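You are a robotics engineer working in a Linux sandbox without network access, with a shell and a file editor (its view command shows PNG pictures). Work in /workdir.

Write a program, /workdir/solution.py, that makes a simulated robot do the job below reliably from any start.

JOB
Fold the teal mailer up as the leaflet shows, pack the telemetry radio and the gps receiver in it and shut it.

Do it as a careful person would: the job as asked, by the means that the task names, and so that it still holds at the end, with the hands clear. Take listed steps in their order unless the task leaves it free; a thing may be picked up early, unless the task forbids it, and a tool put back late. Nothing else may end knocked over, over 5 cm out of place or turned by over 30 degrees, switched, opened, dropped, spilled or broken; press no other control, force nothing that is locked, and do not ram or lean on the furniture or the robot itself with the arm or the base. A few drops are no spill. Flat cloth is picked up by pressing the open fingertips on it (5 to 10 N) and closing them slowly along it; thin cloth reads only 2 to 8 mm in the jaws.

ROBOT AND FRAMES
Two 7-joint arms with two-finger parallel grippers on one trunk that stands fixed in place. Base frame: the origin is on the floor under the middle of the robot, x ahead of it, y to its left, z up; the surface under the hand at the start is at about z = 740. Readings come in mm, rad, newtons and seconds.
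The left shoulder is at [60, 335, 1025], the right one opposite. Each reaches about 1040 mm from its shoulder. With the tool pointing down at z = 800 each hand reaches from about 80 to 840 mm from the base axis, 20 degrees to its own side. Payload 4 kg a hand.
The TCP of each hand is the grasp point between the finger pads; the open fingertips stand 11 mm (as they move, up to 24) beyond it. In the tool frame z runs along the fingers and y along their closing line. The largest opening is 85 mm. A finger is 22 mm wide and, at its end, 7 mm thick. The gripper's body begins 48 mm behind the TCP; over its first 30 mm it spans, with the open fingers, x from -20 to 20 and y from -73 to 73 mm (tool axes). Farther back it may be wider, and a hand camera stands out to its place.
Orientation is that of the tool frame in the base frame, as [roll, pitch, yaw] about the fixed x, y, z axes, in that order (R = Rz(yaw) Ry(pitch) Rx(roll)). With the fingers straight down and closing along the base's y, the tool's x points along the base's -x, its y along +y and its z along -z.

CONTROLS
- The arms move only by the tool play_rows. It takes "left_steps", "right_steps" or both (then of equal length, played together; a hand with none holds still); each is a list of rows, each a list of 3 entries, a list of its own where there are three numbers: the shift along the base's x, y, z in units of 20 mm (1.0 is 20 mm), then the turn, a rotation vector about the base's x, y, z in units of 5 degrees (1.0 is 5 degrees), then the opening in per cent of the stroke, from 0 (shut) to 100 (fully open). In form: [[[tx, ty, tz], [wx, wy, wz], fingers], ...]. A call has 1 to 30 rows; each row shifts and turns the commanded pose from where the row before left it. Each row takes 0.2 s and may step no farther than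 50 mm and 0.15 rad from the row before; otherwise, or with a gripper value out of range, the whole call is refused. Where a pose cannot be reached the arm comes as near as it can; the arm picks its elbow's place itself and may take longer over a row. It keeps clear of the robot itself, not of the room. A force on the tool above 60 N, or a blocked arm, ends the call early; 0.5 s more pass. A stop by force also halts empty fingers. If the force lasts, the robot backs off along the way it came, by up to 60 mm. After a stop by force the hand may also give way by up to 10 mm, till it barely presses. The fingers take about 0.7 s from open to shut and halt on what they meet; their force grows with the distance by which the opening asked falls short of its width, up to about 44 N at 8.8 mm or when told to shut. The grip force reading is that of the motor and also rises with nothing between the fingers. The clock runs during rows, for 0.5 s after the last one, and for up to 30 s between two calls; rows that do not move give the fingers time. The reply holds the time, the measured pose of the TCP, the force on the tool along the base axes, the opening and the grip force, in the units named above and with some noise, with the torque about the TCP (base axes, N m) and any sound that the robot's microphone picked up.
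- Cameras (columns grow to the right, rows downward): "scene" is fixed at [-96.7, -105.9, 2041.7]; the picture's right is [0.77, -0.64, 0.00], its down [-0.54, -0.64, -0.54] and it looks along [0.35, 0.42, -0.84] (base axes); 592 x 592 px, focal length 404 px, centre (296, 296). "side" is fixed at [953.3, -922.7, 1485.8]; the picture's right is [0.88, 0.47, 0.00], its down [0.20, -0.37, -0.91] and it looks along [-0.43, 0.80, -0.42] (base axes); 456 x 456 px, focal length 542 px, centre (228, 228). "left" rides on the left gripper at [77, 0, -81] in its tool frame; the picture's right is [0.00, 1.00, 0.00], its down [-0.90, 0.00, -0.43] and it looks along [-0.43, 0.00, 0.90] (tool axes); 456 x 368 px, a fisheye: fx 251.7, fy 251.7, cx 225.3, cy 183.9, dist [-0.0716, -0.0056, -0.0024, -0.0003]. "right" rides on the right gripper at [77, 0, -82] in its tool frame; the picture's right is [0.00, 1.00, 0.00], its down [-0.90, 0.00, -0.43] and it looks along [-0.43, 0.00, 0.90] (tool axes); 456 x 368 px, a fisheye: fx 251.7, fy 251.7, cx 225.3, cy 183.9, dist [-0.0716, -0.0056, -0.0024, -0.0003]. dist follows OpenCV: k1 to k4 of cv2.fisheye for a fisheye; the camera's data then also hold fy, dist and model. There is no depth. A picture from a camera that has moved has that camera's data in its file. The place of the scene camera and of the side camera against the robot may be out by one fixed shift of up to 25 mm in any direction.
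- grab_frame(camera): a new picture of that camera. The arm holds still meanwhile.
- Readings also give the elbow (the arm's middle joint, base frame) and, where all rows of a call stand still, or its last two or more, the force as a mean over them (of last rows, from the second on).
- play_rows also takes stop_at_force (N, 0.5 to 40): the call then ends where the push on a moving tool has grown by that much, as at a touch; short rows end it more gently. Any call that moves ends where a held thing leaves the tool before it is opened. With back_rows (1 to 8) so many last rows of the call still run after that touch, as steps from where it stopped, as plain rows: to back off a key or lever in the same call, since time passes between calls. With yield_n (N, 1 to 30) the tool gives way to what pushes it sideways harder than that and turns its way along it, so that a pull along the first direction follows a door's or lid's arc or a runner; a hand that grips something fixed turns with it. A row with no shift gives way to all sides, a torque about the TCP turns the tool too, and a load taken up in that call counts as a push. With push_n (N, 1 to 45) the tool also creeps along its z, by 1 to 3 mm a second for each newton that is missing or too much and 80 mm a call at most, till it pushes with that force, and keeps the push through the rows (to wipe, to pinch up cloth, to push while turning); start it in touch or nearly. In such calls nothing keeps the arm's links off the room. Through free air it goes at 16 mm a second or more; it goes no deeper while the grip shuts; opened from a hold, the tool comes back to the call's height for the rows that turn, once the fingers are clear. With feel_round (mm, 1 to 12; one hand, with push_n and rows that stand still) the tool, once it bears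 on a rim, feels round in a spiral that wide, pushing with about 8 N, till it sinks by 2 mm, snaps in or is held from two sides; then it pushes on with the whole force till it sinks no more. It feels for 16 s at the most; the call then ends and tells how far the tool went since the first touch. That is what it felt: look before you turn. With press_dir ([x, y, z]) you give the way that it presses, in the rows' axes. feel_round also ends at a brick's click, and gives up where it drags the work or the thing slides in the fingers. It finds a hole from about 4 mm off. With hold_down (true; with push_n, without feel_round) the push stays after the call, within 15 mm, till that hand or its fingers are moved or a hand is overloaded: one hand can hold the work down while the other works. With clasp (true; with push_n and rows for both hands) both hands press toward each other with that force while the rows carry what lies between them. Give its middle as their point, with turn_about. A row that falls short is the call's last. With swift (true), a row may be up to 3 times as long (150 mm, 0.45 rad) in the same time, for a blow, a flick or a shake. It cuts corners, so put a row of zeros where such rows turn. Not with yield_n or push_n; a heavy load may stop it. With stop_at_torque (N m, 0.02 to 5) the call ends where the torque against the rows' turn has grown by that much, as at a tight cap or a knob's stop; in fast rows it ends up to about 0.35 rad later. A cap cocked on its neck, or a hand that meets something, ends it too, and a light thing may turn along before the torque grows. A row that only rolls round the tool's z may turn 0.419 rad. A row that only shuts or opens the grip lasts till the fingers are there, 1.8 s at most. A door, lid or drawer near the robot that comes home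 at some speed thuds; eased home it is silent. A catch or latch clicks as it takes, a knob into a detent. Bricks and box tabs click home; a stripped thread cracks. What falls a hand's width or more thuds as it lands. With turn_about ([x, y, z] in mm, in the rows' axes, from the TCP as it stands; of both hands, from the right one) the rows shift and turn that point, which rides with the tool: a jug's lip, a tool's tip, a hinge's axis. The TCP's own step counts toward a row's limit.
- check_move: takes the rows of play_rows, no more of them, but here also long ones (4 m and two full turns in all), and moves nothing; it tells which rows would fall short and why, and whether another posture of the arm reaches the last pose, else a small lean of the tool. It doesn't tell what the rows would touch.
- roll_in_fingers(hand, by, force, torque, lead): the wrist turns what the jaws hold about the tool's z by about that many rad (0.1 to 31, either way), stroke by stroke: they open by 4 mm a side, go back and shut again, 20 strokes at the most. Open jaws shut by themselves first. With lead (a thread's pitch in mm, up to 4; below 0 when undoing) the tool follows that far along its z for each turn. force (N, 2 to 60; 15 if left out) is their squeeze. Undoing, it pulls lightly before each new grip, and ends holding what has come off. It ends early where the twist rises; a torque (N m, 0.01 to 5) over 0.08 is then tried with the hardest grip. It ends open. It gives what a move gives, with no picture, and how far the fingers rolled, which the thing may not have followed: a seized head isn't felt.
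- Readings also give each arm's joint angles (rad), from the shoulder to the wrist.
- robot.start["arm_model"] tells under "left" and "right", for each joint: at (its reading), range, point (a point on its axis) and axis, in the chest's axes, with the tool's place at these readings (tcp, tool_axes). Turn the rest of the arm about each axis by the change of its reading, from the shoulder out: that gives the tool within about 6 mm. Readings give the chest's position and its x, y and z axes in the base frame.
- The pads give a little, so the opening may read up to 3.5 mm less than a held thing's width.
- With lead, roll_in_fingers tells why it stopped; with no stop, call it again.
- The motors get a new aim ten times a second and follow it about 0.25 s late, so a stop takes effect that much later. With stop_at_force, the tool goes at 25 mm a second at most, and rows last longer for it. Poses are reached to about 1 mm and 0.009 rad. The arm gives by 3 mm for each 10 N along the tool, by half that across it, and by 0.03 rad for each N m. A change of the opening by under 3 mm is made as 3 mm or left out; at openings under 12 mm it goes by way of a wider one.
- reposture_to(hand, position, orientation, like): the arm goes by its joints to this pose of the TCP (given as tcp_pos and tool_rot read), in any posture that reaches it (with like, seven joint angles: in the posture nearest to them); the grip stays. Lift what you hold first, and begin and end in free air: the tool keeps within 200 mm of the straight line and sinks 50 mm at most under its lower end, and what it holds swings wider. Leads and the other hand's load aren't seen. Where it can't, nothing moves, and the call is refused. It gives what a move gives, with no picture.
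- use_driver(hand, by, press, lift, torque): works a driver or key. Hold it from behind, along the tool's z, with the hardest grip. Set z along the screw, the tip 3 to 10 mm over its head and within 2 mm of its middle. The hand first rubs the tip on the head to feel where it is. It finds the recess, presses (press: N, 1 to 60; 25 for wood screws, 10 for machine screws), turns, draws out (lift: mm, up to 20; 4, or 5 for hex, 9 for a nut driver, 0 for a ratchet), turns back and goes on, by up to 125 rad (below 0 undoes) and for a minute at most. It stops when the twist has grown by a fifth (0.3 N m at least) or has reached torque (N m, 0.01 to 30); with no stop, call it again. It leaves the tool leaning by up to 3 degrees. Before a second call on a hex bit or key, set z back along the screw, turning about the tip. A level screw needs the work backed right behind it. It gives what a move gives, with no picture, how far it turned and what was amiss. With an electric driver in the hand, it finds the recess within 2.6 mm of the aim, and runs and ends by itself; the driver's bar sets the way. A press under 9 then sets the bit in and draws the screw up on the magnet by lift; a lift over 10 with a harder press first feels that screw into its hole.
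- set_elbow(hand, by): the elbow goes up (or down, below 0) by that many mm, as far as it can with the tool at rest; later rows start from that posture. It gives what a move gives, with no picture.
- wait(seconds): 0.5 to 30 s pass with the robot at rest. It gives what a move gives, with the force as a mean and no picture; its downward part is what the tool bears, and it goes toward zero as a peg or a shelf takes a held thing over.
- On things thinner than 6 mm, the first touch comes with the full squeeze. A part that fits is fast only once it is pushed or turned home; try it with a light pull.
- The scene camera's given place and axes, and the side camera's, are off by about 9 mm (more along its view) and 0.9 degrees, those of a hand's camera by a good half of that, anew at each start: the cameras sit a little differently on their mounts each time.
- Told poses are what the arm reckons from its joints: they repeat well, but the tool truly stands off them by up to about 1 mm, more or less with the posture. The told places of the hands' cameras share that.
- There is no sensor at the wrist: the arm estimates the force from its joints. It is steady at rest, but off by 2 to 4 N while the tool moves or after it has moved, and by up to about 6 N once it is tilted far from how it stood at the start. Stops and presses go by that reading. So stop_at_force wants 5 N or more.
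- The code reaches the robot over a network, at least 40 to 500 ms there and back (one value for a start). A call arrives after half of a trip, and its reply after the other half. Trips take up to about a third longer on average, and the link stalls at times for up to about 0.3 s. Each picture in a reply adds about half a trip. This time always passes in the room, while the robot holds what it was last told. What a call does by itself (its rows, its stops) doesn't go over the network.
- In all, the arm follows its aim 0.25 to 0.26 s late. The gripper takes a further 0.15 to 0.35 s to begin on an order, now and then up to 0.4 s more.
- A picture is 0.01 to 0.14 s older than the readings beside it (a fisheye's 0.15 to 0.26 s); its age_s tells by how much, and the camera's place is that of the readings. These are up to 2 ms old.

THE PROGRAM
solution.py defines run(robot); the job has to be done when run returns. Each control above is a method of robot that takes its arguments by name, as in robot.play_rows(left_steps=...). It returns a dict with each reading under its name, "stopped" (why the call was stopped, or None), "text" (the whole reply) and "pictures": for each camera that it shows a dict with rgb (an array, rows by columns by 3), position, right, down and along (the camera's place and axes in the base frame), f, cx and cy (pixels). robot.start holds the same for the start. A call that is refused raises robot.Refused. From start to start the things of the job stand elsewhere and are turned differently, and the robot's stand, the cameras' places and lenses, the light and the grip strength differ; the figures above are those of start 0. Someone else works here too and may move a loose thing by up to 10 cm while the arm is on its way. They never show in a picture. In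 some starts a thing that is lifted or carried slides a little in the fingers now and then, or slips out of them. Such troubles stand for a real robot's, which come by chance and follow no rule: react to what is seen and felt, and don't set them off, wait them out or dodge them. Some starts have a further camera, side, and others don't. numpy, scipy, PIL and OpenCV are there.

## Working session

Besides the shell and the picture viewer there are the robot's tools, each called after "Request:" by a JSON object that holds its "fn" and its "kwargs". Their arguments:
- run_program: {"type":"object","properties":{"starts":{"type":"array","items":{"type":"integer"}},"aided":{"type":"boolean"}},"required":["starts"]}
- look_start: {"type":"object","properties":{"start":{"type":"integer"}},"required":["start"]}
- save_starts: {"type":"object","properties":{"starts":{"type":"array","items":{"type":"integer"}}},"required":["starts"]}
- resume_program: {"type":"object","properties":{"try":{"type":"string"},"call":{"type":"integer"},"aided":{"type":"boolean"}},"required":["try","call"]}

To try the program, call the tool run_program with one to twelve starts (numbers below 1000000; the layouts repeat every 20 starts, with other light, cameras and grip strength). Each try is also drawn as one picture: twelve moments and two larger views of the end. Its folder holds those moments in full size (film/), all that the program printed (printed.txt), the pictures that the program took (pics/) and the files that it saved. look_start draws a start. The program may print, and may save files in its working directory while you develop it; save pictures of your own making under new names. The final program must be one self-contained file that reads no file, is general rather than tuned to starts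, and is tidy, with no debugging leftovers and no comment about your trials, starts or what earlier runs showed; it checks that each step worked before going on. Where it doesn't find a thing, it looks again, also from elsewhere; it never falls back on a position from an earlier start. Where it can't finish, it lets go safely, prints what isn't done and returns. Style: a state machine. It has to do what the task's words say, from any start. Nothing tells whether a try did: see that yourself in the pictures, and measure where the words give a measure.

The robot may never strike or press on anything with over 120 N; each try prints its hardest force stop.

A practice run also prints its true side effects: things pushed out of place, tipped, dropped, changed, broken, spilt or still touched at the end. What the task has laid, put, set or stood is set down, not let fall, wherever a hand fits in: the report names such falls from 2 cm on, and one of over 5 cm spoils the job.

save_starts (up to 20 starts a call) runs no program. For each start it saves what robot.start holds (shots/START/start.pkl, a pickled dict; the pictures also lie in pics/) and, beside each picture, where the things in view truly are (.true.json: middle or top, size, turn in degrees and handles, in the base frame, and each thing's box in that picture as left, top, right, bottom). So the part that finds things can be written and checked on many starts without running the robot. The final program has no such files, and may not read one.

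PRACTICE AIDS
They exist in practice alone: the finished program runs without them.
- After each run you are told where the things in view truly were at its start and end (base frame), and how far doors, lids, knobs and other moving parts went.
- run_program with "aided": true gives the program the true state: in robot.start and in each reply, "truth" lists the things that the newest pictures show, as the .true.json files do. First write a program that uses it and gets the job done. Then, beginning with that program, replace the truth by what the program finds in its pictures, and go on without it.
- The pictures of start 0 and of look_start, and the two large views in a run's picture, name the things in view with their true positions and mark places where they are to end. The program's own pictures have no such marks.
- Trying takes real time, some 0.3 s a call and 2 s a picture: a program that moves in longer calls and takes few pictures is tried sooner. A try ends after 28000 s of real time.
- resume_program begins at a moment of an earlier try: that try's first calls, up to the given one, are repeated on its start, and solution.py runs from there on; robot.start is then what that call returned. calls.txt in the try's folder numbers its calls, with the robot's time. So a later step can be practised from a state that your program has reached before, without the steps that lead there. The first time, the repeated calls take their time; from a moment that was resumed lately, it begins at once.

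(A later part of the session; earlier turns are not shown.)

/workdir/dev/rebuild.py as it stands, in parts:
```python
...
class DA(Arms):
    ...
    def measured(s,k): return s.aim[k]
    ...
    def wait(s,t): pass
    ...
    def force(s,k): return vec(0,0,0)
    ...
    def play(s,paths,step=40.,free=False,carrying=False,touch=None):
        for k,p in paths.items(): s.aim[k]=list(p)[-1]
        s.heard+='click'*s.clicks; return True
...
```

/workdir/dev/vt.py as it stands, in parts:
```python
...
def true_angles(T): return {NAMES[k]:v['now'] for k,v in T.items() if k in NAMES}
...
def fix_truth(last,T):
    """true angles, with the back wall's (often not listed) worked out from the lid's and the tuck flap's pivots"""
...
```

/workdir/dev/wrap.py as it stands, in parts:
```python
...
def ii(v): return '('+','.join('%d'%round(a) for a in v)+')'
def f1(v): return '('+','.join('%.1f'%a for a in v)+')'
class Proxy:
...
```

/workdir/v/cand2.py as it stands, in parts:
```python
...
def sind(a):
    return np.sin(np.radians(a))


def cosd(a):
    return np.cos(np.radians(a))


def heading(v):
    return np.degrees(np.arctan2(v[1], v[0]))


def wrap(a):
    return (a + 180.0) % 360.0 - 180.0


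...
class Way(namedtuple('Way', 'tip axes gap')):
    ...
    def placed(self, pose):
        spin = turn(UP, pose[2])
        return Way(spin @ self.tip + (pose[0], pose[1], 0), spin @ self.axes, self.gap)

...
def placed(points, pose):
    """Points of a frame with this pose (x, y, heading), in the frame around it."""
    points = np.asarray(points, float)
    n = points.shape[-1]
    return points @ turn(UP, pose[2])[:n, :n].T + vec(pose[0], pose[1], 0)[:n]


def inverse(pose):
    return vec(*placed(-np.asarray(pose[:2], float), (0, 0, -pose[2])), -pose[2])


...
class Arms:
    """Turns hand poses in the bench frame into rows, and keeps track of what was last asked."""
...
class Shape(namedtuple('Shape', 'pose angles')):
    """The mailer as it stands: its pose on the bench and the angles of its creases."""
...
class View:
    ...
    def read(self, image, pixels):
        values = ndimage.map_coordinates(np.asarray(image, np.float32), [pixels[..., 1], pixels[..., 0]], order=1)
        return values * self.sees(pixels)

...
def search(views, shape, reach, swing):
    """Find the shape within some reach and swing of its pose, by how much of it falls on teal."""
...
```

Request:
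{"fn": "resume_program", "kwargs": {"try": "070_start225", "call": 206, "aided": true}}

```text
start 225: the program ran to its end; ended at 442 s after 4 calls; force stops 0; side effects: spares mailer is still touched; spares mailer left side is still touched; spares mailer left inner is still touched; picture: runs/073_start225/film.png
truly, at the start (base frame, mm): teal mailer middle [502.0, 51.0, 741.0], turned -88.0 degrees; telemetry radio middle [673.0, 293.0, 748.0], turned 66.0 degrees; teal mailer inside top [506.0, 51.0, 743.0], turned -88.0 degrees; gps receiver middle [495.0, -283.0, 748.0], turned -111.0 degrees; teal mailer left wall top middle [496.0, 201.0, 741.0], turned to 0.0 degrees (shut 90.0, open 0.0); teal mailer left outer wall middle [498.0, 169.0, 741.0], turned to -0.0 degrees (shut 90.0, open 0.0); teal mailer left inner wall middle [495.0, 234.0, 741.0], turned to 0.0 degrees (shut 90.0, open 0.0); teal mailer left back ear middle [580.0, 162.0, 741.0], turned to 0.0 degrees (shut 90.0, open 0.0); teal mailer left front ear middle [416.0, 156.0, 741.0], turned to -0.0 degrees (shut 90.0, open 0.0); teal mailer right front ear middle [424.0, -61.0, 741.0], turned to -0.0 degrees (shut 90.0, open 0.0); teal mailer right inner wall middle [509.0, -132.0, 741.0], turned to 0.0 degrees (shut 90.0, open 0.0); teal mailer right wall top middle [508.0, -100.0, 741.0], turned to 0.0 degrees (shut 90.0, open 0.0); teal mailer right outer wall middle [507.0, -67.0, 741.0], turned to -0.0 degrees (shut 90.0, open 0.0); teal mailer left lid wing middle [664.0, 155.0, 741.0], turned to 0.0 degrees (shut 90.0, open 0.0); teal mailer back wall middle [586.0, 54.0, 741.0], turned to -0.0 degrees (shut 90.0, open 0.0); teal mailer front wall middle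 [419.0, 47.0, 741.0], turned to 0.0 degrees (shut 90.0, open 0.0)
truly, at the end (base frame, mm): teal mailer middle [513.0, 1.0, 741.0], turned -94.0 degrees; telemetry radio middle [673.0, 293.0, 748.0], turned 66.0 degrees; teal mailer inside top [517.0, 1.0, 743.0], turned -94.0 degrees; gps receiver middle [505.0, -310.0, 748.0], turned -97.0 degrees; teal mailer left wall top middle [519.0, 86.0, 802.0], turned to 58.8 degrees (shut 90.0, open 0.0); teal mailer left inner wall middle [519.0, 83.0, 775.0], turned to 120.7 degrees (shut 90.0, open 0.0); teal mailer left outer wall middle [520.0, 89.0, 771.0], turned to 90.4 degrees (shut 90.0, open 0.0); teal mailer left front ear middle [486.0, 89.0, 772.0], turned to 89.9 degrees (shut 90.0, open 0.0); teal mailer left back ear middle [553.0, 83.0, 772.0], turned to 89.9 degrees (shut 90.0, open 0.0); teal mailer right outer wall middle [504.0, -116.0, 742.0], turned to 0.0 degrees (shut 90.0, open 0.0); teal mailer right front ear middle [445.0, -102.0, 769.0], turned to -6.0 degrees (shut 90.0, open 0.0); teal mailer right back ear middle [563.0, -112.0, 769.0], turned to -3.7 degrees (shut 90.0, open 0.0); teal mailer front wall middle [456.0, 6.0, 771.0], turned to 83.7 degrees (shut 90.0, open 0.0); teal mailer right wall top middle [501.0, -149.0, 742.0], turned to 0.8 degrees (shut 90.0, open 0.0); teal mailer back wall middle [570.0, -3.0, 771.0], turned to 83.1 degrees (shut 90.0, open 0.0); teal mailer left lid wing middle [586.0, 94.0, 853.0], turned to 0.2 degrees (shut 90.0, open 0.0)
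truly, parts that move: teal mailer left wall top turns from 90 (shut) to 0 (open) degrees: 0 at the start, 0 to 58.8 on the way, 58.8 at the end; teal mailer left outer wall turns from 90 (shut) to 0 (open) degrees: -0 at the start, -0 to 90.5 on the way, 90.4 at the end; teal mailer left inner wall turns from 90 (shut) to 0 (open) degrees: 0 at the start, 0 to 132.6 on the way, 120.7 at the end; teal mailer left back ear turns from 90 (shut) to 0 (open) degrees: 0 at the start, 0 to 89.9 on the way, 89.9 at the end; teal mailer left front ear turns from 90 (shut) to 0 (open) degrees: -0 at the start, -0 to 89.9 on the way, 89.9 at the end; teal mailer right front ear turns from 90 (shut) to 0 (open) degrees: -0 at the start, -6 to -0 on the way, -6 at the end; teal mailer right inner wall turns from 90 (shut) to 0 (open) degrees: 0 at the start, 0 to 0 on the way, 0 at the end; teal mailer right wall top turns from 90 (shut) to 0 (open) degrees: 0 at the start, 0 to 0.8 on the way, 0.8 at the end
time_s: 440.0
right (55.1,-6.8,3.0) (6.2,-4.5,24.9) 0.0
left (-85.8,0.9,24.5) (-2.5,1.0,6.3) 9.4
[ -1.2 512.9  -4.6] {'LT': 58.7, 'LI': 120.8, 'LO': 90.4, 'LFE': 89.9, 'LBE': 89.9, 'RO': 0.0, 'RFE': -6.0, 'RBE': -3.7, 'F': 83.7, 'RT': 0.8, 'B': 83.1, 'LW': 0.2}
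```

Request:
{"fn": "resume_program", "kwargs": {"try": "070_start225", "call": 212, "aided": true}}

```text
start 225: the program ran to its end; ended at 452 s after 4 calls; force stops 0; side effects: spares mailer is still touched; spares mailer left side is still touched; spares mailer left roll is still touched; picture: runs/074_start225/film.png
truly, at the start (base frame, mm): teal mailer middle [502.0, 51.0, 741.0], turned -88.0 degrees; telemetry radio middle [673.0, 293.0, 748.0], turned 66.0 degrees; teal mailer inside top [506.0, 51.0, 743.0], turned -88.0 degrees; gps receiver middle [495.0, -283.0, 748.0], turned -111.0 degrees; teal mailer left wall top middle [496.0, 201.0, 741.0], turned to 0.0 degrees (shut 90.0, open 0.0); teal mailer left outer wall middle [498.0, 169.0, 741.0], turned to -0.0 degrees (shut 90.0, open 0.0); teal mailer left inner wall middle [495.0, 234.0, 741.0], turned to 0.0 degrees (shut 90.0, open 0.0); teal mailer left back ear middle [580.0, 162.0, 741.0], turned to 0.0 degrees (shut 90.0, open 0.0); teal mailer left front ear middle [416.0, 156.0, 741.0], turned to -0.0 degrees (shut 90.0, open 0.0); teal mailer right front ear middle [424.0, -61.0, 741.0], turned to -0.0 degrees (shut 90.0, open 0.0); teal mailer right inner wall middle [509.0, -132.0, 741.0], turned to 0.0 degrees (shut 90.0, open 0.0); teal mailer right wall top middle [508.0, -100.0, 741.0], turned to 0.0 degrees (shut 90.0, open 0.0); teal mailer right outer wall middle [507.0, -67.0, 741.0], turned to -0.0 degrees (shut 90.0, open 0.0); teal mailer left lid wing middle [664.0, 155.0, 741.0], turned to 0.0 degrees (shut 90.0, open 0.0); teal mailer back wall middle [586.0, 54.0, 741.0], turned to -0.0 degrees (shut 90.0, open 0.0); teal mailer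 front wall middle [419.0, 47.0, 741.0], turned to 0.0 degrees (shut 90.0, open 0.0)
truly, at the end (base frame, mm): teal mailer middle [513.0, 2.0, 741.0], turned -95.0 degrees; telemetry radio middle [673.0, 293.0, 748.0], turned 66.0 degrees; teal mailer inside top [517.0, 2.0, 743.0], turned -95.0 degrees; gps receiver middle [505.0, -310.0, 748.0], turned -97.0 degrees; teal mailer left inner wall middle [520.0, 82.0, 774.0], turned to 107.9 degrees (shut 90.0, open 0.0); teal mailer left outer wall middle [521.0, 90.0, 771.0], turned to 90.4 degrees (shut 90.0, open 0.0); teal mailer left back ear middle [554.0, 84.0, 772.0], turned to 90.2 degrees (shut 90.0, open 0.0); teal mailer left wall top middle [520.0, 86.0, 802.0], turned to 68.9 degrees (shut 90.0, open 0.0); teal mailer left front ear middle [487.0, 89.0, 772.0], turned to 90.1 degrees (shut 90.0, open 0.0); teal mailer right outer wall middle [504.0, -116.0, 742.0], turned to 0.0 degrees (shut 90.0, open 0.0); teal mailer right front ear middle [445.0, -101.0, 769.0], turned to -6.0 degrees (shut 90.0, open 0.0); teal mailer right back ear middle [563.0, -111.0, 769.0], turned to -3.7 degrees (shut 90.0, open 0.0); teal mailer front wall middle [456.0, 6.0, 771.0], turned to 83.7 degrees (shut 90.0, open 0.0); teal mailer right wall top middle [501.0, -149.0, 742.0], turned to 0.8 degrees (shut 90.0, open 0.0); teal mailer back wall middle [571.0, -3.0, 771.0], turned to 83.2 degrees (shut 90.0, open 0.0); teal mailer left lid wing middle [587.0, 95.0, 853.0], turned to 0.2 degrees (shut 90.0, open 0.0)
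truly, parts that move: teal mailer left wall top turns from 90 (shut) to 0 (open) degrees: 0 at the start, 0 to 73.4 on the way, 68.9 at the end; teal mailer left outer wall turns from 90 (shut) to 0 (open) degrees: -0 at the start, -0 to 90.5 on the way, 90.4 at the end; teal mailer left inner wall turns from 90 (shut) to 0 (open) degrees: 0 at the start, 0 to 132.6 on the way, 107.9 at the end; teal mailer left back ear turns from 90 (shut) to 0 (open) degrees: 0 at the start, 0 to 90.2 on the way, 90.2 at the end; teal mailer left front ear turns from 90 (shut) to 0 (open) degrees: -0 at the start, -0 to 90.1 on the way, 90.1 at the end; teal mailer right front ear turns from 90 (shut) to 0 (open) degrees: -0 at the start, -6 to -0 on the way, -6 at the end; teal mailer right inner wall turns from 90 (shut) to 0 (open) degrees: 0 at the start, 0 to 0 on the way, 0 at the end; teal mailer right wall top turns from 90 (shut) to 0 (open) degrees: 0 at the start, 0 to 0.8 on the way, 0.8 at the end
time_s: 450.5
right (54.5,-6.3,3.0) (5.1,-3.0,24.0) 0.0
left (-83.3,25.2,16.9) (-1.6,-4.8,28.9) 15.5
[ -1.8 513.4  -4.8] {'LI': 107.9, 'LO': 90.4, 'LBE': 90.2, 'LT': 68.9, 'LFE': 90.1, 'RO': 0.0, 'RFE': -6.0, 'RBE': -3.7, 'F': 83.7, 'RT': 0.8, 'B': 83.2, 'LW': 0.2}
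```

```bash
cd /workdir && python3 - <<'E'
import glob,re,collections
# unaided: count seat attempts from the calls between the looks
C=collections.Counter()
for d in sorted(glob.glob('runs/0*_start2[0-3][0-9]')):
    try: L=[l.split() for l in open(d+'/calls.txt')]
    except: continue
    s=''.join(l[3][0] for l in L)
    if len(s)<200: continue
    segs=[x for x in re.split('g+',s) if re.fullmatch('p{12,}wp{2,4}',x)]
    print(d[5:],[len(x) for x in segs],end=' | ')
print()
for f in sorted(glob.glob('runs/0[4-6]*/log.txt')):
    t=open(f).read()
    m=re.search(r'look ([^\n]*)\n#(\d+) \d+s roll wall left.*?\n(.*?)\n#(\d+)',t,re.S)
    if m:
        pre=t[:m.start(2)].strip().split('\n')[-2]
        print(f[5:-8],re.findall(r'\b[FB]=\S+',pre),int(m[4])-int(m[2]),re.findall(r'#(\d+).*click',m[3]) and int(re.findall(r'#(\d+).*click',m[3])[-1])-int(m[2]),end=' | ')
E
```

```text
058_start200 [22, 19, 16] | 058_start201 [22, 19, 15] | 058_start202 [22, 19, 17] | 058_start203 [22, 19, 15] | 058_start204 [25, 19, 17] | 058_start205 [22, 19, 17] | 058_start206 [22, 19, 16] | 058_start207 [24, 19, 16] | 058_start208 [31, 27, 19, 17] | 058_start209 [22, 19, 17] | 059_start210 [22, 19, 16] | 059_start211 [22, 22, 16] | 059_start212 [22, 19, 16] | 059_start213 [22, 19, 16] | 059_start214 [22, 19] | 059_start215 [22, 19, 16] | 059_start216 [22, 19, 17] | 059_start217 [22, 19, 17] | 059_start218 [22, 19, 15] | 059_start219 [22, 19, 16] | 068_start210 [22, 19, 17] | 068_start214 [22, 19, 16] | 069_start230 [22, 19, 17] | 069_start231 [22, 19, 16] | 069_start232 [22, 19, 16] | 069_start233 [22, 19, 16] | 069_start234 [22, 19, 17] | 069_start235 [22, 22, 16] | 069_start236 [22, 19, 15] | 069_start237 [22, 19, 15] | 069_start238 [25, 19, 16] | 069_start239 [22, 19, 16] | 070_start220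 [22, 19, 16] | 070_start221 [22, 19, 16] | 070_start222 [22, 19, 17] | 070_start223 [22, 19, 16] | 070_start224 [22, 22, 16] | 070_start225 [31] | 070_start226 [22, 19, 16] | 070_start227 [22, 19, 16] | 070_start228 [22, 19, 16] | 070_start229 [22, 19, 16] | 071_start225 [] | 072_start225 [] | 073_start225 [] | 074_start225 [] | 
040_start0 ['F=84/83?', 'B=82/83'] 23 16 | 040_start1 [] 23 16 | 040_start3 ['F=81/80?', 'B=83/84'] 23 [] | 040_start6 ['F=84/83?', 'B=82/83'] 23 16 | 040_start7 ['F=84/83?', 'B=84/84'] 23 16 | 040_start8 ['F=85/83?', 'B=84/84'] 23 16 | 044_start10 [] 24 17 | 044_start11 ['F=85/84?', 'B=82/84'] 24 17 | 044_start12 ['F=84/83?', 'B=82/83'] 24 17 | 044_start13 ['F=84/83?', 'B=82/83'] 24 17 | 044_start2 [] 24 17 | 044_start3 ['F=84/83?', 'B=81/83'] 24 17 | 044_start4 ['F=84/83?', 'B=82/83'] 24 17 | 044_start5 ['F=84/83?', 'B=82/83'] 24 17 | 044_start6 ['F=84/84?', 'B=82/84'] 27 20 | 044_start9 ['F=84/83?', 'B=83/84'] 24 17 | 051_start102 ['F=84/83?', 'B=83/83'] 24 17 | 051_start111 ['F=85/84?', 'B=82/84'] 24 17 | 051_start114 ['F=84/83?', 'B=84/84'] 24 17 | 051_start115 ['F=85/84?', 'B=82/83'] 24 17 | 051_start116 ['F=81/80?', 'B=83/83'] 33 [] | 051_start117 ['F=85/84?', 'B=82/84'] 24 17 | 051_start118 [] 24 17 | 051_start119 ['F=85/84?', 'B=81/83'] 24 17 | 068_start1020 ['F=85/84?', 'B=81/83'] 24 17 | 068_start1024 ['F=85/84?', 'B=81/83'] 24 17 | 068_start1027 ['F=84/83?', 'B=83/84'] 24 17 | 068_start1042 ['F=84/83?', 'B=81/83'] 24 17 | 068_start1047 ['F=85/84?', 'B=82/84'] 24 17 | 068_start1048 ['F=85/84?', 'B=83/84'] 24 16 | 068_start210 ['F=85/83?', 'B=83/84'] 24 17 | 068_start214 ['F=84/83?', 'B=83/83'] 24 17 | 
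```

```bash
cd /workdir && cat > dev/seat.py <<'E'
from wrap import *
def setup(robot,pose,depth,side=LEFT):
    f=open('log.txt','w'); px=Proxy(robot,f); A=Arms(px)
    class J: arms=A; shape=Shape(vec(*pose),{}); performing=False
    px.job=J
    A.aim[side]=SADDLE.by(z=-depth).on(side).placed(pose)
    def do(tag,*ways,step=3):
        A.play({side:[w.on(side).placed(pose) for w in ways]},step)
        w=A.measured(side).placed(inverse(pose)).on(side); T=true_angles(px.T); S='L' if side==LEFT else 'R'
        o,t,i=[T[n,side] for n in('outer','top','inner')]
        x=88.3+59*cosd(o)+6.9*cosd(o+t)+56.8*cosd(o+t+i); z=1.35+59*sind(o)+6.9*sind(o+t)+56.8*sind(o+t+i)
        print('%-8s'%tag,f1(w.tip),ii(A.force(side)),'w%.1f O%.1f T%.1f I%.1f tab(%.1f,%.1f) F%.1f B%.1f'%(w.gap,o,t,i,x,z,T.get('front',0),fix_truth(px.last,px.T)[1].get('back',0)),A.heard.count('click'),file=f,flush=True)
        return A.heard.count('click')>=2
    return A,do
E
cat > solution.py <<'E'
import sys; sys.path.insert(0,'/workdir/dev')
from seat import *
def run(robot):
    A,do=setup(robot,(-1.3,512,-4.3),27); d=SADDLE.by(z=-27)
    do('still',d)
    do('d31',SADDLE.by(z=-31),SADDLE.by(z=-31)); d=SADDLE.by(z=-31)
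    do('shut',*[d.by(gap=0)]*3)
    do('open',d,d,d)
    do('shut',*[d.by(gap=0)]*3)
    for x in (-2,-4,0,3,0):
        if do('x%d'%x,*[d.by(x=x,gap=0)]*2): return
    if do('open',d,d,d): return
    for x in (2,4,6,0,-3,0):
        if do('ox%d'%x,*[d.by(x=x)]*2): return
    for y in (4,-4,0):
        if do('oy%d'%y,*[d.by(y=y)]*2): return
E
```

```text
(no output)
```

Request:
{"fn": "resume_program", "kwargs": {"try": "070_start225", "call": 212, "aided": true}}

```text
start 225: the program ran to its end; ended at 464 s after 11 calls; force stops 0; side effects: spares mailer is still touched; spares mailer left roll is still touched; picture: runs/075_start225/film.png
truly, at the start (base frame, mm): teal mailer middle [502.0, 51.0, 741.0], turned -88.0 degrees; telemetry radio middle [673.0, 293.0, 748.0], turned 66.0 degrees; teal mailer inside top [506.0, 51.0, 743.0], turned -88.0 degrees; gps receiver middle [495.0, -283.0, 748.0], turned -111.0 degrees; teal mailer left wall top middle [496.0, 201.0, 741.0], turned to 0.0 degrees (shut 90.0, open 0.0); teal mailer left outer wall middle [498.0, 169.0, 741.0], turned to -0.0 degrees (shut 90.0, open 0.0); teal mailer left inner wall middle [495.0, 234.0, 741.0], turned to 0.0 degrees (shut 90.0, open 0.0); teal mailer left back ear middle [580.0, 162.0, 741.0], turned to 0.0 degrees (shut 90.0, open 0.0); teal mailer left front ear middle [416.0, 156.0, 741.0], turned to -0.0 degrees (shut 90.0, open 0.0); teal mailer right front ear middle [424.0, -61.0, 741.0], turned to -0.0 degrees (shut 90.0, open 0.0); teal mailer right inner wall middle [509.0, -132.0, 741.0], turned to 0.0 degrees (shut 90.0, open 0.0); teal mailer right wall top middle [508.0, -100.0, 741.0], turned to 0.0 degrees (shut 90.0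, open 0.0); teal mailer right outer wall middle [507.0, -67.0, 741.0], turned to -0.0 degrees (shut 90.0, open 0.0); teal mailer left lid wing middle [664.0, 155.0, 741.0], turned to 0.0 degrees (shut 90.0, open 0.0); teal mailer back wall middle [586.0, 54.0, 741.0], turned to -0.0 degrees (shut 90.0, open 0.0); teal mailer front wall middle [419.0, 47.0, 741.0], turned to 0.0 degrees (shut 90.0, open 0.0)
truly, at the end (base frame, mm): teal mailer middle [514.0, 2.0, 741.0], turned -95.0 degrees; telemetry radio middle [673.0, 293.0, 748.0], turned 66.0 degrees; teal mailer inside top [518.0, 1.0, 743.0], turned -95.0 degrees; gps receiver middle [505.0, -310.0, 748.0], turned -97.0 degrees; teal mailer left inner wall middle [520.0, 82.0, 772.0], turned to 92.8 degrees (shut 90.0, open 0.0); teal mailer left outer wall middle [521.0, 89.0, 771.0], turned to 90.5 degrees (shut 90.0, open 0.0); teal mailer left back ear middle [554.0, 83.0, 772.0], turned to 91.1 degrees (shut 90.0, open 0.0); teal mailer left wall top middle [521.0, 86.0, 801.0], turned to 86.7 degrees (shut 90.0, open 0.0); teal mailer left front ear middle [488.0, 89.0, 771.0], turned to 91.1 degrees (shut 90.0, open 0.0); teal mailer right outer wall middle [504.0, -116.0, 742.0], turned to 0.0 degrees (shut 90.0, open 0.0); teal mailer right front ear middle [446.0, -101.0, 769.0], turned to -6.0 degrees (shut 90.0, open 0.0); teal mailer right back ear middle [563.0, -111.0, 769.0], turned to -3.7 degrees (shut 90.0, open 0.0); teal mailer front wall middle [458.0, 6.0, 771.0], turned to 85.5 degrees (shut 90.0, open 0.0); teal mailer right wall top middle [501.0, -149.0, 742.0], turned to 0.8 degrees (shut 90.0, open 0.0); teal mailer back wall middle [571.0, -3.0, 771.0], turned to 83.6 degrees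 (shut 90.0, open 0.0); teal mailer left lid wing middle [587.0, 95.0, 853.0], turned to 0.2 degrees (shut 90.0, open 0.0)
truly, parts that move: teal mailer left wall top turns from 90 (shut) to 0 (open) degrees: 0 at the start, 0 to 86.7 on the way, 86.7 at the end; teal mailer left outer wall turns from 90 (shut) to 0 (open) degrees: -0 at the start, -0 to 90.5 on the way, 90.5 at the end; teal mailer left inner wall turns from 90 (shut) to 0 (open) degrees: 0 at the start, 0 to 109.8 on the way, 92.8 at the end; teal mailer left back ear turns from 90 (shut) to 0 (open) degrees: 0 at the start, 0 to 91.1 on the way, 91.1 at the end; teal mailer left front ear turns from 90 (shut) to 0 (open) degrees: -0 at the start, -0 to 91.1 on the way, 91.1 at the end; teal mailer right front ear turns from 90 (shut) to 0 (open) degrees: -0 at the start, -6 to -0 on the way, -6 at the end; teal mailer right inner wall turns from 90 (shut) to 0 (open) degrees: 0 at the start, 0 to 0 on the way, 0 at the end; teal mailer right wall top turns from 90 (shut) to 0 (open) degrees: 0 at the start, 0 to 0.8 on the way, 0.8 at the end
```

```bash
cd /workdir && cat $(ls -d runs/* | tail -1)/log.txt
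```

```text
still    (83.3,25.3,16.9) (-2,-4,29) w15.5 O90.4 T68.9 I107.9 tab(78.7,6.1) F83.7 B83.2 0
d31      (83.1,25.3,16.7) (-3,-5,36) w15.8 O90.4 T68.9 I107.9 tab(78.7,6.1) F83.7 B83.2 0
shut     (85.7,25.3,16.2) (-6,-8,37) w11.2 O89.8 T69.6 I108.6 tab(80.1,6.0) F83.6 B83.1 0
open     (83.3,25.3,16.6) (-4,-6,37) w15.8 O90.5 T68.7 I109.8 tab(80.3,6.0) F83.6 B83.1 0
shut     (85.8,25.5,16.2) (-7,-6,38) w10.8 O89.8 T69.6 I109.0 tab(80.5,6.0) F83.6 B83.1 0
x-2      (85.8,25.5,16.2) (-9,-4,38) w10.8 O89.8 T69.5 I109.2 tab(80.6,6.0) F83.6 B83.1 0
x-4      (85.7,25.6,16.3) (-12,-7,38) w10.4 O90.0 T69.2 I109.5 tab(80.6,6.0) F83.6 B83.1 0
x0       (86.3,25.6,16.1) (-8,-5,35) w10.1 O89.8 T72.5 I107.6 tab(81.8,5.6) F83.6 B83.1 0
x3       (86.2,25.8,16.0) (-2,-3,32) w10.1 O89.7 T74.9 I105.3 tab(81.9,5.4) F83.6 B83.1 0
x0       (86.3,25.9,15.7) (-7,-3,34) w10.1 O89.7 T78.0 I102.3 tab(81.9,5.0) F83.6 B83.1 0
    #11 l(-84,26,15) F(-4,-3,31) w15.5  heard: click, click
open     (84.1,26.2,15.0) (-4,-3,31) w15.5 O90.5 T86.6 I92.9 tab(80.9,3.9) F85.5 B83.5 2
```

```bash
cd /workdir && cat > solution.py <<'E'
import sys; sys.path.insert(0,'/workdir/dev')
from seat import *
def run(robot):
    A,do=setup(robot,(-1.3,512,-4.3),17)
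    for light,depth in ((17,27),(17,31),(14,31)):
        l,d=SADDLE.by(z=-light),SADDLE.by(z=-depth)
        do('light',l,l)
        do('shut',*[l.by(gap=0)]*3)
        do('down',d.by(gap=0),d.by(gap=0))
        if do('open',d,d,d): break
    do('d33',SADDLE.by(z=-33),step=2)
    A.wait(2); do('d33',SADDLE.by(z=-33),step=2)
E
```

```text
(no output)
```

Request:
{"fn": "resume_program", "kwargs": {"try": "070_start225", "call": 209, "aided": true}}

```text
start 225: the program ran to its end; ended at 456 s after 7 calls; force stops 0; side effects: spares mailer is still touched; spares mailer left roll is still touched; picture: runs/076_start225/film.png
truly, at the start (base frame, mm): teal mailer middle [502.0, 51.0, 741.0], turned -88.0 degrees; telemetry radio middle [673.0, 293.0, 748.0], turned 66.0 degrees; teal mailer inside top [506.0, 51.0, 743.0], turned -88.0 degrees; gps receiver middle [495.0, -283.0, 748.0], turned -111.0 degrees; teal mailer left wall top middle [496.0, 201.0, 741.0], turned to 0.0 degrees (shut 90.0, open 0.0); teal mailer left outer wall middle [498.0, 169.0, 741.0], turned to -0.0 degrees (shut 90.0, open 0.0); teal mailer left inner wall middle [495.0, 234.0, 741.0], turned to 0.0 degrees (shut 90.0, open 0.0); teal mailer left back ear middle [580.0, 162.0, 741.0], turned to 0.0 degrees (shut 90.0, open 0.0); teal mailer left front ear middle [416.0, 156.0, 741.0], turned to -0.0 degrees (shut 90.0, open 0.0); teal mailer right front ear middle [424.0, -61.0, 741.0], turned to -0.0 degrees (shut 90.0, open 0.0); teal mailer right inner wall middle [509.0, -132.0, 741.0], turned to 0.0 degrees (shut 90.0, open 0.0); teal mailer right wall top middle [508.0, -100.0, 741.0], turned to 0.0 degrees (shut 90.0, open 0.0); teal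 mailer right outer wall middle [507.0, -67.0, 741.0], turned to -0.0 degrees (shut 90.0, open 0.0); teal mailer left lid wing middle [664.0, 155.0, 741.0], turned to 0.0 degrees (shut 90.0, open 0.0); teal mailer back wall middle [586.0, 54.0, 741.0], turned to -0.0 degrees (shut 90.0, open 0.0); teal mailer front wall middle [419.0, 47.0, 741.0], turned to 0.0 degrees (shut 90.0, open 0.0)
truly, at the end (base frame, mm): teal mailer middle [513.0, 2.0, 741.0], turned -95.0 degrees; telemetry radio middle [673.0, 293.0, 748.0], turned 66.0 degrees; teal mailer inside top [517.0, 1.0, 743.0], turned -95.0 degrees; gps receiver middle [505.0, -310.0, 748.0], turned -97.0 degrees; teal mailer left inner wall middle [520.0, 83.0, 771.0], turned to 87.9 degrees (shut 90.0, open 0.0); teal mailer left outer wall middle [521.0, 90.0, 771.0], turned to 90.5 degrees (shut 90.0, open 0.0); teal mailer left back ear middle [553.0, 84.0, 772.0], turned to 90.2 degrees (shut 90.0, open 0.0); teal mailer left wall top middle [520.0, 86.0, 800.0], turned to 92.5 degrees (shut 90.0, open 0.0); teal mailer left front ear middle [489.0, 89.0, 771.0], turned to 90.1 degrees (shut 90.0, open 0.0); teal mailer right outer wall middle [504.0, -116.0, 742.0], turned to 0.0 degrees (shut 90.0, open 0.0); teal mailer right front ear middle [447.0, -102.0, 769.0], turned to -6.0 degrees (shut 90.0, open 0.0); teal mailer right back ear middle [562.0, -111.0, 769.0], turned to -3.7 degrees (shut 90.0, open 0.0); teal mailer front wall middle [458.0, 6.0, 771.0], turned to 87.4 degrees (shut 90.0, open 0.0); teal mailer right wall top middle [501.0, -149.0, 742.0], turned to 0.8 degrees (shut 90.0, open 0.0); teal mailer back wall middle [570.0, -3.0, 771.0], turned to 85.0 degrees (shut 90.0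, open 0.0); teal mailer left lid wing middle [584.0, 95.0, 853.0], turned to 0.2 degrees (shut 90.0, open 0.0)
truly, parts that move: teal mailer left wall top turns from 90 (shut) to 0 (open) degrees: 0 at the start, 0 to 92.5 on the way, 92.5 at the end; teal mailer left outer wall turns from 90 (shut) to 0 (open) degrees: -0 at the start, -0 to 90.5 on the way, 90.5 at the end; teal mailer left inner wall turns from 90 (shut) to 0 (open) degrees: 0 at the start, 0 to 132.6 on the way, 87.9 at the end; teal mailer left back ear turns from 90 (shut) to 0 (open) degrees: 0 at the start, 0 to 90.2 on the way, 90.2 at the end; teal mailer left front ear turns from 90 (shut) to 0 (open) degrees: -0 at the start, -0 to 90.4 on the way, 90.1 at the end; teal mailer right front ear turns from 90 (shut) to 0 (open) degrees: -0 at the start, -6 to -0 on the way, -6 at the end; teal mailer right inner wall turns from 90 (shut) to 0 (open) degrees: 0 at the start, 0 to 0 on the way, 0 at the end; teal mailer right wall top turns from 90 (shut) to 0 (open) degrees: 0 at the start, 0 to 0.8 on the way, 0.8 at the end
```

```bash
cd /workdir && cat $(ls -d runs/* | tail -1)/log.txt; python3 - <<'E'
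for r in ('058_start208','058_start204','069_start238','051_start116'):
    L=[l.split() for l in open(f'/workdir/runs/{r}/calls.txt')]
    s=''.join(l[3][0] for l in L)
    import re
    print(r,[(m.start()+1,len(m[0])) for m in re.finditer('(?<=g)p{12,}wp{2,4}(?=g)',s)])
E
ls runs/051_start116
```

```text
light    (83.5,25.1,18.3) (0,-1,12) w16.6 O89.6 T61.9 I110.4 tab(74.6,7.4) F83.7 B83.2 0
shut     (86.4,25.4,18.2) (-4,-2,13) w9.4 O90.3 T63.0 I116.7 tab(81.8,6.6) F83.7 B83.2 0
down     (86.3,25.4,18.0) (-6,-6,31) w9.4 O90.3 T63.2 I116.5 tab(81.8,6.6) F83.7 B83.2 0
    #4 l(-84,25,15) F(-4,-3,25) w16.6  heard: click, click
open     (84.5,25.1,15.3) (-4,-3,25) w16.6 O90.4 T84.8 I94.4 tab(80.6,4.1) F87.1 B83.5 2
d33      (84.1,25.0,14.7) (-6,-6,36) w16.6 O90.5 T88.6 I91.8 tab(81.8,3.7) F87.2 B83.8 2
d33      (83.9,25.1,14.5) (-6,-6,35) w16.6 O90.5 T92.5 I87.9 tab(81.8,3.2) F87.4 B85.0 2
058_start208 [(221, 31), (254, 27), (304, 19), (402, 17)]
058_start204 [(224, 25), (272, 19), (374, 17)]
069_start238 [(205, 25), (253, 19), (364, 16)]
051_start116 [(225, 31), (258, 31), (291, 31), (324, 31), (357, 31)]
calls.txt
film
film.png
log.txt
pics
printed.txt
shots.pkl
solution.py
states.pkl
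```

```bash
cd /workdir && cat >> dev/seat.py <<'E'
def at_saddle(robot,side=LEFT):
    w=Arms(robot).measured(side); s=SADDLE.on(side); a=wrap(heading(w.axes[:,1])-heading(s.axes[:,1]))
    return setup(robot,(*(w.tip[:2]-placed(s.tip[:2],(0,0,a))),a),0,side)
E
cat > solution.py <<'E'
import sys; sys.path.insert(0,'/workdir/dev')
from seat import *
def run(robot):
    A,do=at_saddle(robot)
    for light,depth in ((17,28),(17,32),(14,32),(19,34)):
        l,d=SADDLE.by(z=-light),SADDLE.by(z=-depth)
        do('light',l,l)
        do('shut',*[l.by(gap=0)]*3)
        do('down',d.by(gap=0),d.by(gap=0))
        if do('open',d,d,d): break
    do('d33',SADDLE.by(z=-33),step=2)
    A.wait(2); do('d33',SADDLE.by(z=-33),step=2)
E
```

```text
(no output)
```

Request:
{"fn": "resume_program", "kwargs": {"try": "058_start208", "call": 233, "aided": true}}

```text
start 208: the program ran to its end; ended at 499 s after 7 calls; force stops 0; side effects: spares mailer is still touched; spares mailer left roll is still touched; picture: runs/077_start208/film.png
truly, at the start (base frame, mm): teal mailer middle [535.0, 170.0, 741.0], turned -141.0 degrees; telemetry radio middle [590.0, 368.0, 748.0], turned 14.0 degrees; teal mailer inside top [538.0, 167.0, 743.0], turned -141.0 degrees; gps receiver middle [492.0, -307.0, 748.0], turned 169.0 degrees; teal mailer front wall middle [483.0, 235.0, 741.0], turned to 0.0 degrees (shut 90.0, open 0.0); teal mailer left front ear middle [568.0, 302.0, 741.0], turned to -0.0 degrees (shut 90.0, open 0.0); teal mailer right front ear middle [399.0, 165.0, 741.0], turned to -0.0 degrees (shut 90.0, open 0.0); teal mailer left outer wall middle [627.0, 244.0, 741.0], turned to -0.0 degrees (shut 90.0, open 0.0); teal mailer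 right outer wall middle [444.0, 96.0, 741.0], turned to -0.0 degrees (shut 90.0, open 0.0); teal mailer left wall top middle [652.0, 265.0, 741.0], turned to 0.0 degrees (shut 90.0, open 0.0); teal mailer right inner wall middle [393.0, 54.0, 741.0], turned to 0.0 degrees (shut 90.0, open 0.0); teal mailer right wall top middle [418.0, 75.0, 741.0], turned to 0.0 degrees (shut 90.0, open 0.0); teal mailer left inner wall middle [677.0, 285.0, 741.0], turned to 0.0 degrees (shut 90.0, open 0.0); teal mailer back wall middle [588.0, 105.0, 741.0], turned to -0.0 degrees (shut 90.0, open 0.0); teal mailer left back ear middle [671.0, 175.0, 741.0], turned to 0.0 degrees (shut 90.0, open 0.0); teal mailer right back ear middle [503.0, 38.0, 741.0], turned to 0.0 degrees (shut 90.0, open 0.0)
truly, at the end (base frame, mm): teal mailer middle [523.0, 6.0, 741.0], turned -95.0 degrees; telemetry radio middle [474.0, 357.0, 748.0], turned 22.0 degrees; teal mailer inside top [527.0, 6.0, 743.0], turned -95.0 degrees; gps receiver middle [564.0, -340.0, 748.0], turned 178.0 degrees; teal mailer left inner wall middle [530.0, 88.0, 771.0], turned to 88.5 degrees (shut 90.0, open 0.0); teal mailer left outer wall middle [531.0, 94.0, 771.0], turned to 90.5 degrees (shut 90.0, open 0.0); teal mailer left back ear middle [562.0, 88.0, 771.0], turned to 90.1 degrees (shut 90.0, open 0.0); teal mailer left wall top middle [530.0, 90.0, 800.0], turned to 91.9 degrees (shut 90.0, open 0.0); teal mailer left front ear middle [499.0, 94.0, 771.0], turned to 90.1 degrees (shut 90.0, open 0.0); teal mailer right outer wall middle [512.0, -111.0, 742.0], turned to 0.3 degrees (shut 90.0, open 0.0); teal mailer right front ear middle [456.0, -97.0, 769.0], turned to -4.6 degrees (shut 90.0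, open 0.0); teal mailer right back ear middle [570.0, -107.0, 769.0], turned to -4.2 degrees (shut 90.0, open 0.0); teal mailer front wall middle [467.0, 11.0, 771.0], turned to 86.8 degrees (shut 90.0, open 0.0); teal mailer right wall top middle [509.0, -144.0, 742.0], turned to 0.2 degrees (shut 90.0, open 0.0); teal mailer back wall middle [578.0, 1.0, 771.0], turned to 86.5 degrees (shut 90.0, open 0.0); teal mailer left lid wing middle [591.0, 99.0, 853.0], turned to 0.2 degrees (shut 90.0, open 0.0)
truly, parts that move: teal mailer front wall turns from 90 (shut) to 0 (open) degrees: 0 at the start, -0.3 to 142.4 on the way, 86.8 at the end; teal mailer left front ear turns from 90 (shut) to 0 (open) degrees: -0 at the start, -16.8 to 161.3 on the way, 90.1 at the end; teal mailer right front ear turns from 90 (shut) to 0 (open) degrees: -0 at the start, -16.8 to 0.1 on the way, -4.6 at the end; teal mailer left outer wall turns from 90 (shut) to 0 (open) degrees: -0 at the start, -0.1 to 90.8 on the way, 90.5 at the end; teal mailer right outer wall turns from 90 (shut) to 0 (open) degrees: -0 at the start, -0 to 0.4 on the way, 0.3 at the end; teal mailer left wall top turns from 90 (shut) to 0 (open) degrees: 0 at the start, 0 to 91.9 on the way, 91.9 at the end; teal mailer right inner wall turns from 90 (shut) to 0 (open) degrees: 0 at the start, 0 to 48.3 on the way, 20.3 at the end; teal mailer right wall top turns from 90 (shut) to 0 (open) degrees: 0 at the start, 0 to 4.3 on the way, 0.2 at the end
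```

Request:
{"fn": "resume_program", "kwargs": {"try": "051_start116", "call": 237, "aided": true}}

```text
start 116: the program ran to its end; ended at 547 s after 19 calls; force stops 0; side effects: spares mailer is still touched; spares mailer left side is still touched; picture: runs/078_start116/film.png
truly, at the start (base frame, mm): teal mailer middle [566.0, -51.0, 741.0], turned -152.0 degrees; telemetry radio middle [714.0, 232.0, 748.0], turned 149.0 degrees; teal mailer inside top [568.0, -55.0, 743.0], turned -152.0 degrees; gps receiver middle [458.0, -308.0, 748.0], turned -27.0 degrees; teal mailer right back ear middle [510.0, -175.0, 741.0], turned to 0.0 degrees (shut 90.0, open 0.0); teal mailer right lid wing middle [558.0, -244.0, 741.0], turned to 0.0 degrees (shut 90.0, open 0.0); teal mailer front wall middle [527.0, 22.0, 741.0], turned to 0.0 degrees (shut 90.0, open 0.0); teal mailer left front ear middle [623.0, 73.0, 741.0], turned to -0.0 degrees (shut 90.0, open 0.0); teal mailer right outer wall middle [462.0, -107.0, 741.0], turned to -0.0 degrees (shut 90.0, open 0.0); teal mailer right wall top middle [434.0, -123.0, 741.0], turned to 0.0 degrees (shut 90.0, open 0.0); teal mailer right inner wall middle [405.0, -138.0, 741.0], turned to 0.0 degrees (shut 90.0, open 0.0); teal mailer back wall middle [606.0, -125.0, 741.0], turned to -0.0 degrees (shut 90.0, open 0.0); teal mailer lid middle [645.0, -197.0, 741.0], turned to -0.0 degrees (shut 90.0, open 0.0); teal mailer right front ear middle [432.0, -31.0, 741.0], turned to -0.0 degrees (shut 90.0, open 0.0); teal mailer left outer wall middle [670.0, 5.0, 741.0], turned to -0.0 degrees (shut 90.0, open 0.0); teal mailer tuck flap middle [682.0, -265.0, 741.0], turned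 to -0.0 degrees (shut 90.0, open 0.0)
truly, at the end (base frame, mm): teal mailer middle [512.0, 1.0, 741.0], turned -92.0 degrees; telemetry radio middle [714.0, 232.0, 748.0], turned 149.0 degrees; teal mailer inside top [516.0, 1.0, 743.0], turned -92.0 degrees; gps receiver middle [458.0, -308.0, 748.0], turned -27.0 degrees; teal mailer left back ear middle [548.0, 84.0, 772.0], turned to 91.9 degrees (shut 90.0, open 0.0); teal mailer left outer wall middle [516.0, 119.0, 741.0], turned to 0.0 degrees (shut 90.0, open 0.0); teal mailer right outer wall middle [507.0, -116.0, 742.0], turned to 0.0 degrees (shut 90.0, open 0.0); teal mailer left front ear middle [458.0, 112.0, 769.0], turned to 1.3 degrees (shut 90.0, open 0.0); teal mailer right front ear middle [446.0, -105.0, 769.0], turned to -6.9 degrees (shut 90.0, open 0.0); teal mailer left wall top middle [518.0, 152.0, 742.0], turned to 3.1 degrees (shut 90.0, open 0.0); teal mailer right back ear middle [566.0, -109.0, 769.0], turned to -4.2 degrees (shut 90.0, open 0.0); teal mailer front wall middle [453.0, 4.0, 770.0], turned to 80.2 degrees (shut 90.0, open 0.0); teal mailer right wall top middle [506.0, -149.0, 742.0], turned to 0.1 degrees (shut 90.0, open 0.0); teal mailer back wall middle [569.0, -1.0, 771.0], turned to 83.9 degrees (shut 90.0, open 0.0); teal mailer left inner wall middle [519.0, 181.0, 756.0], turned to 25.2 degrees (shut 90.0, open 0.0); teal mailer left lid wing middle [578.0, 97.0, 853.0], turned to 0.1 degrees (shut 90.0, open 0.0)
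truly, parts that move: teal mailer right back ear turns from 90 (shut) to 0 (open) degrees: 0 at the start, -16.9 to 0.1 on the way, -4.2 at the end; teal mailer right lid wing turns from 90 (shut) to 0 (open) degrees: 0 at the start, -20.3 to 0.2 on the way, -7.9 at the end; teal mailer front wall turns from 90 (shut) to 0 (open) degrees: 0 at the start, 0 to 143.4 on the way, 80.2 at the end; teal mailer left front ear turns from 90 (shut) to 0 (open) degrees: -0 at the start, -19.3 to 14.5 on the way, 1.3 at the end; teal mailer right outer wall turns from 90 (shut) to 0 (open) degrees: -0 at the start, -0.1 to 0.7 on the way, 0 at the end; teal mailer right wall top turns from 90 (shut) to 0 (open) degrees: 0 at the start, 0 to 14.4 on the way, 0.1 at the end; teal mailer right inner wall turns from 90 (shut) to 0 (open) degrees: 0 at the start, 0 to 47.5 on the way, 19.5 at the end; teal mailer back wall turns from 90 (shut) to 0 (open) degrees: -0 at the start, -0 to 143.9 on the way, 83.9 at the end
```

```bash
cd /workdir && for d in $(ls -d runs/* | tail -2); do echo $d; cat $d/log.txt; done
```

```text
runs/077_start208
light    (84.2,24.1,18.4) (2,-2,9) w16.4 O89.9 T56.0 I116.1 tab(74.8,8.0) F83.5 B83.4 0
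shut     (87.0,24.6,18.5) (0,-2,10) w9.2 O90.4 T58.9 I120.6 tab(81.9,7.1) F83.5 B83.4 0
down     (86.9,24.7,18.5) (-5,-9,31) w9.2 O90.4 T59.7 I119.9 tab(81.9,7.0) F83.5 B83.4 0
    #4 l(-85,24,15) F(-3,-8,24) w16.0  heard: click, click
open     (84.8,24.0,15.1) (-3,-8,24) w16.0 O90.5 T86.9 I92.6 tab(80.9,3.9) F86.0 B83.7 2
d33      (84.5,24.1,14.5) (-4,-10,33) w16.0 O90.5 T91.5 I88.9 tab(81.8,3.3) F86.4 B85.9 2
d33      (84.2,24.1,14.4) (-4,-10,32) w16.0 O90.5 T91.9 I88.5 tab(81.8,3.3) F86.8 B86.5 2
runs/078_start116
light    (84.1,24.7,13.7) (1,-1,-2) w16.0 O0.1 T3.1 I25.2 tab(204.2,28.9) F80.2 B82.4 0
shut     (84.8,24.9,13.8) (0,-1,-3) w3.2 O0.1 T3.1 I25.2 tab(204.2,28.9) F80.2 B82.4 0
down     (84.9,24.3,10.1) (-3,-7,11) w3.2 O0.1 T3.1 I25.2 tab(204.2,28.9) F80.2 B88.0 0
open     (81.0,25.1,9.6) (1,-5,8) w16.0 O-0.0 T3.1 I25.2 tab(204.2,28.7) F80.2 B83.9 0
light    (84.9,24.6,13.4) (2,-2,-3) w16.0 O-0.0 T3.1 I25.2 tab(204.2,28.7) F80.2 B83.9 0
shut     (85.3,24.3,13.6) (0,-4,-3) w3.2 O-0.0 T3.1 I25.2 tab(204.2,28.7) F80.2 B83.8 0
down     (84.6,24.7,10.1) (-4,-9,17) w3.2 O0.0 T3.1 I25.2 tab(204.2,28.7) F80.2 B89.2 0
open     (81.3,26.1,9.4) (-1,-6,14) w17.2 O-0.0 T3.1 I25.2 tab(204.2,28.7) F80.2 B83.9 0
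light    (84.0,24.8,16.8) (0,-2,-2) w16.0 O-0.0 T3.1 I25.2 tab(204.2,28.7) F80.2 B83.9 0
shut     (84.4,25.2,16.8) (-2,-1,-3) w3.2 O-0.0 T3.1 I25.2 tab(204.2,28.7) F80.2 B83.9 0
down     (84.3,23.9,10.7) (-5,-11,21) w3.2 O0.0 T3.1 I25.2 tab(204.2,28.7) F80.2 B92.6 0
open     (81.7,25.1,9.3) (-3,-6,16) w17.6 O0.0 T3.1 I25.2 tab(204.2,28.7) F80.2 B83.9 0
light    (84.6,25.1,11.3) (0,-1,-2) w16.0 O-0.0 T3.1 I25.2 tab(204.2,28.7) F80.2 B83.9 0
shut     (84.8,24.3,11.9) (-2,-1,-2) w3.2 O-0.0 T3.1 I25.2 tab(204.2,28.7) F80.2 B83.9 0
down     (84.4,24.5,9.9) (-5,-9,19) w3.2 O0.0 T3.1 I25.2 tab(204.2,28.7) F80.2 B86.8 0
open     (82.9,25.5,8.8) (-4,-6,18) w18.3 O0.0 T3.1 I25.2 tab(204.2,28.7) F80.2 B83.9 0
d33      (82.9,25.6,8.8) (-3,-4,16) w18.3 O0.0 T3.1 I25.2 tab(204.2,28.7) F80.2 B83.9 0
d33      (83.0,25.6,8.8) (-4,-4,16) w18.1 O0.0 T3.1 I25.2 tab(204.2,28.7) F80.2 B83.9 0
```

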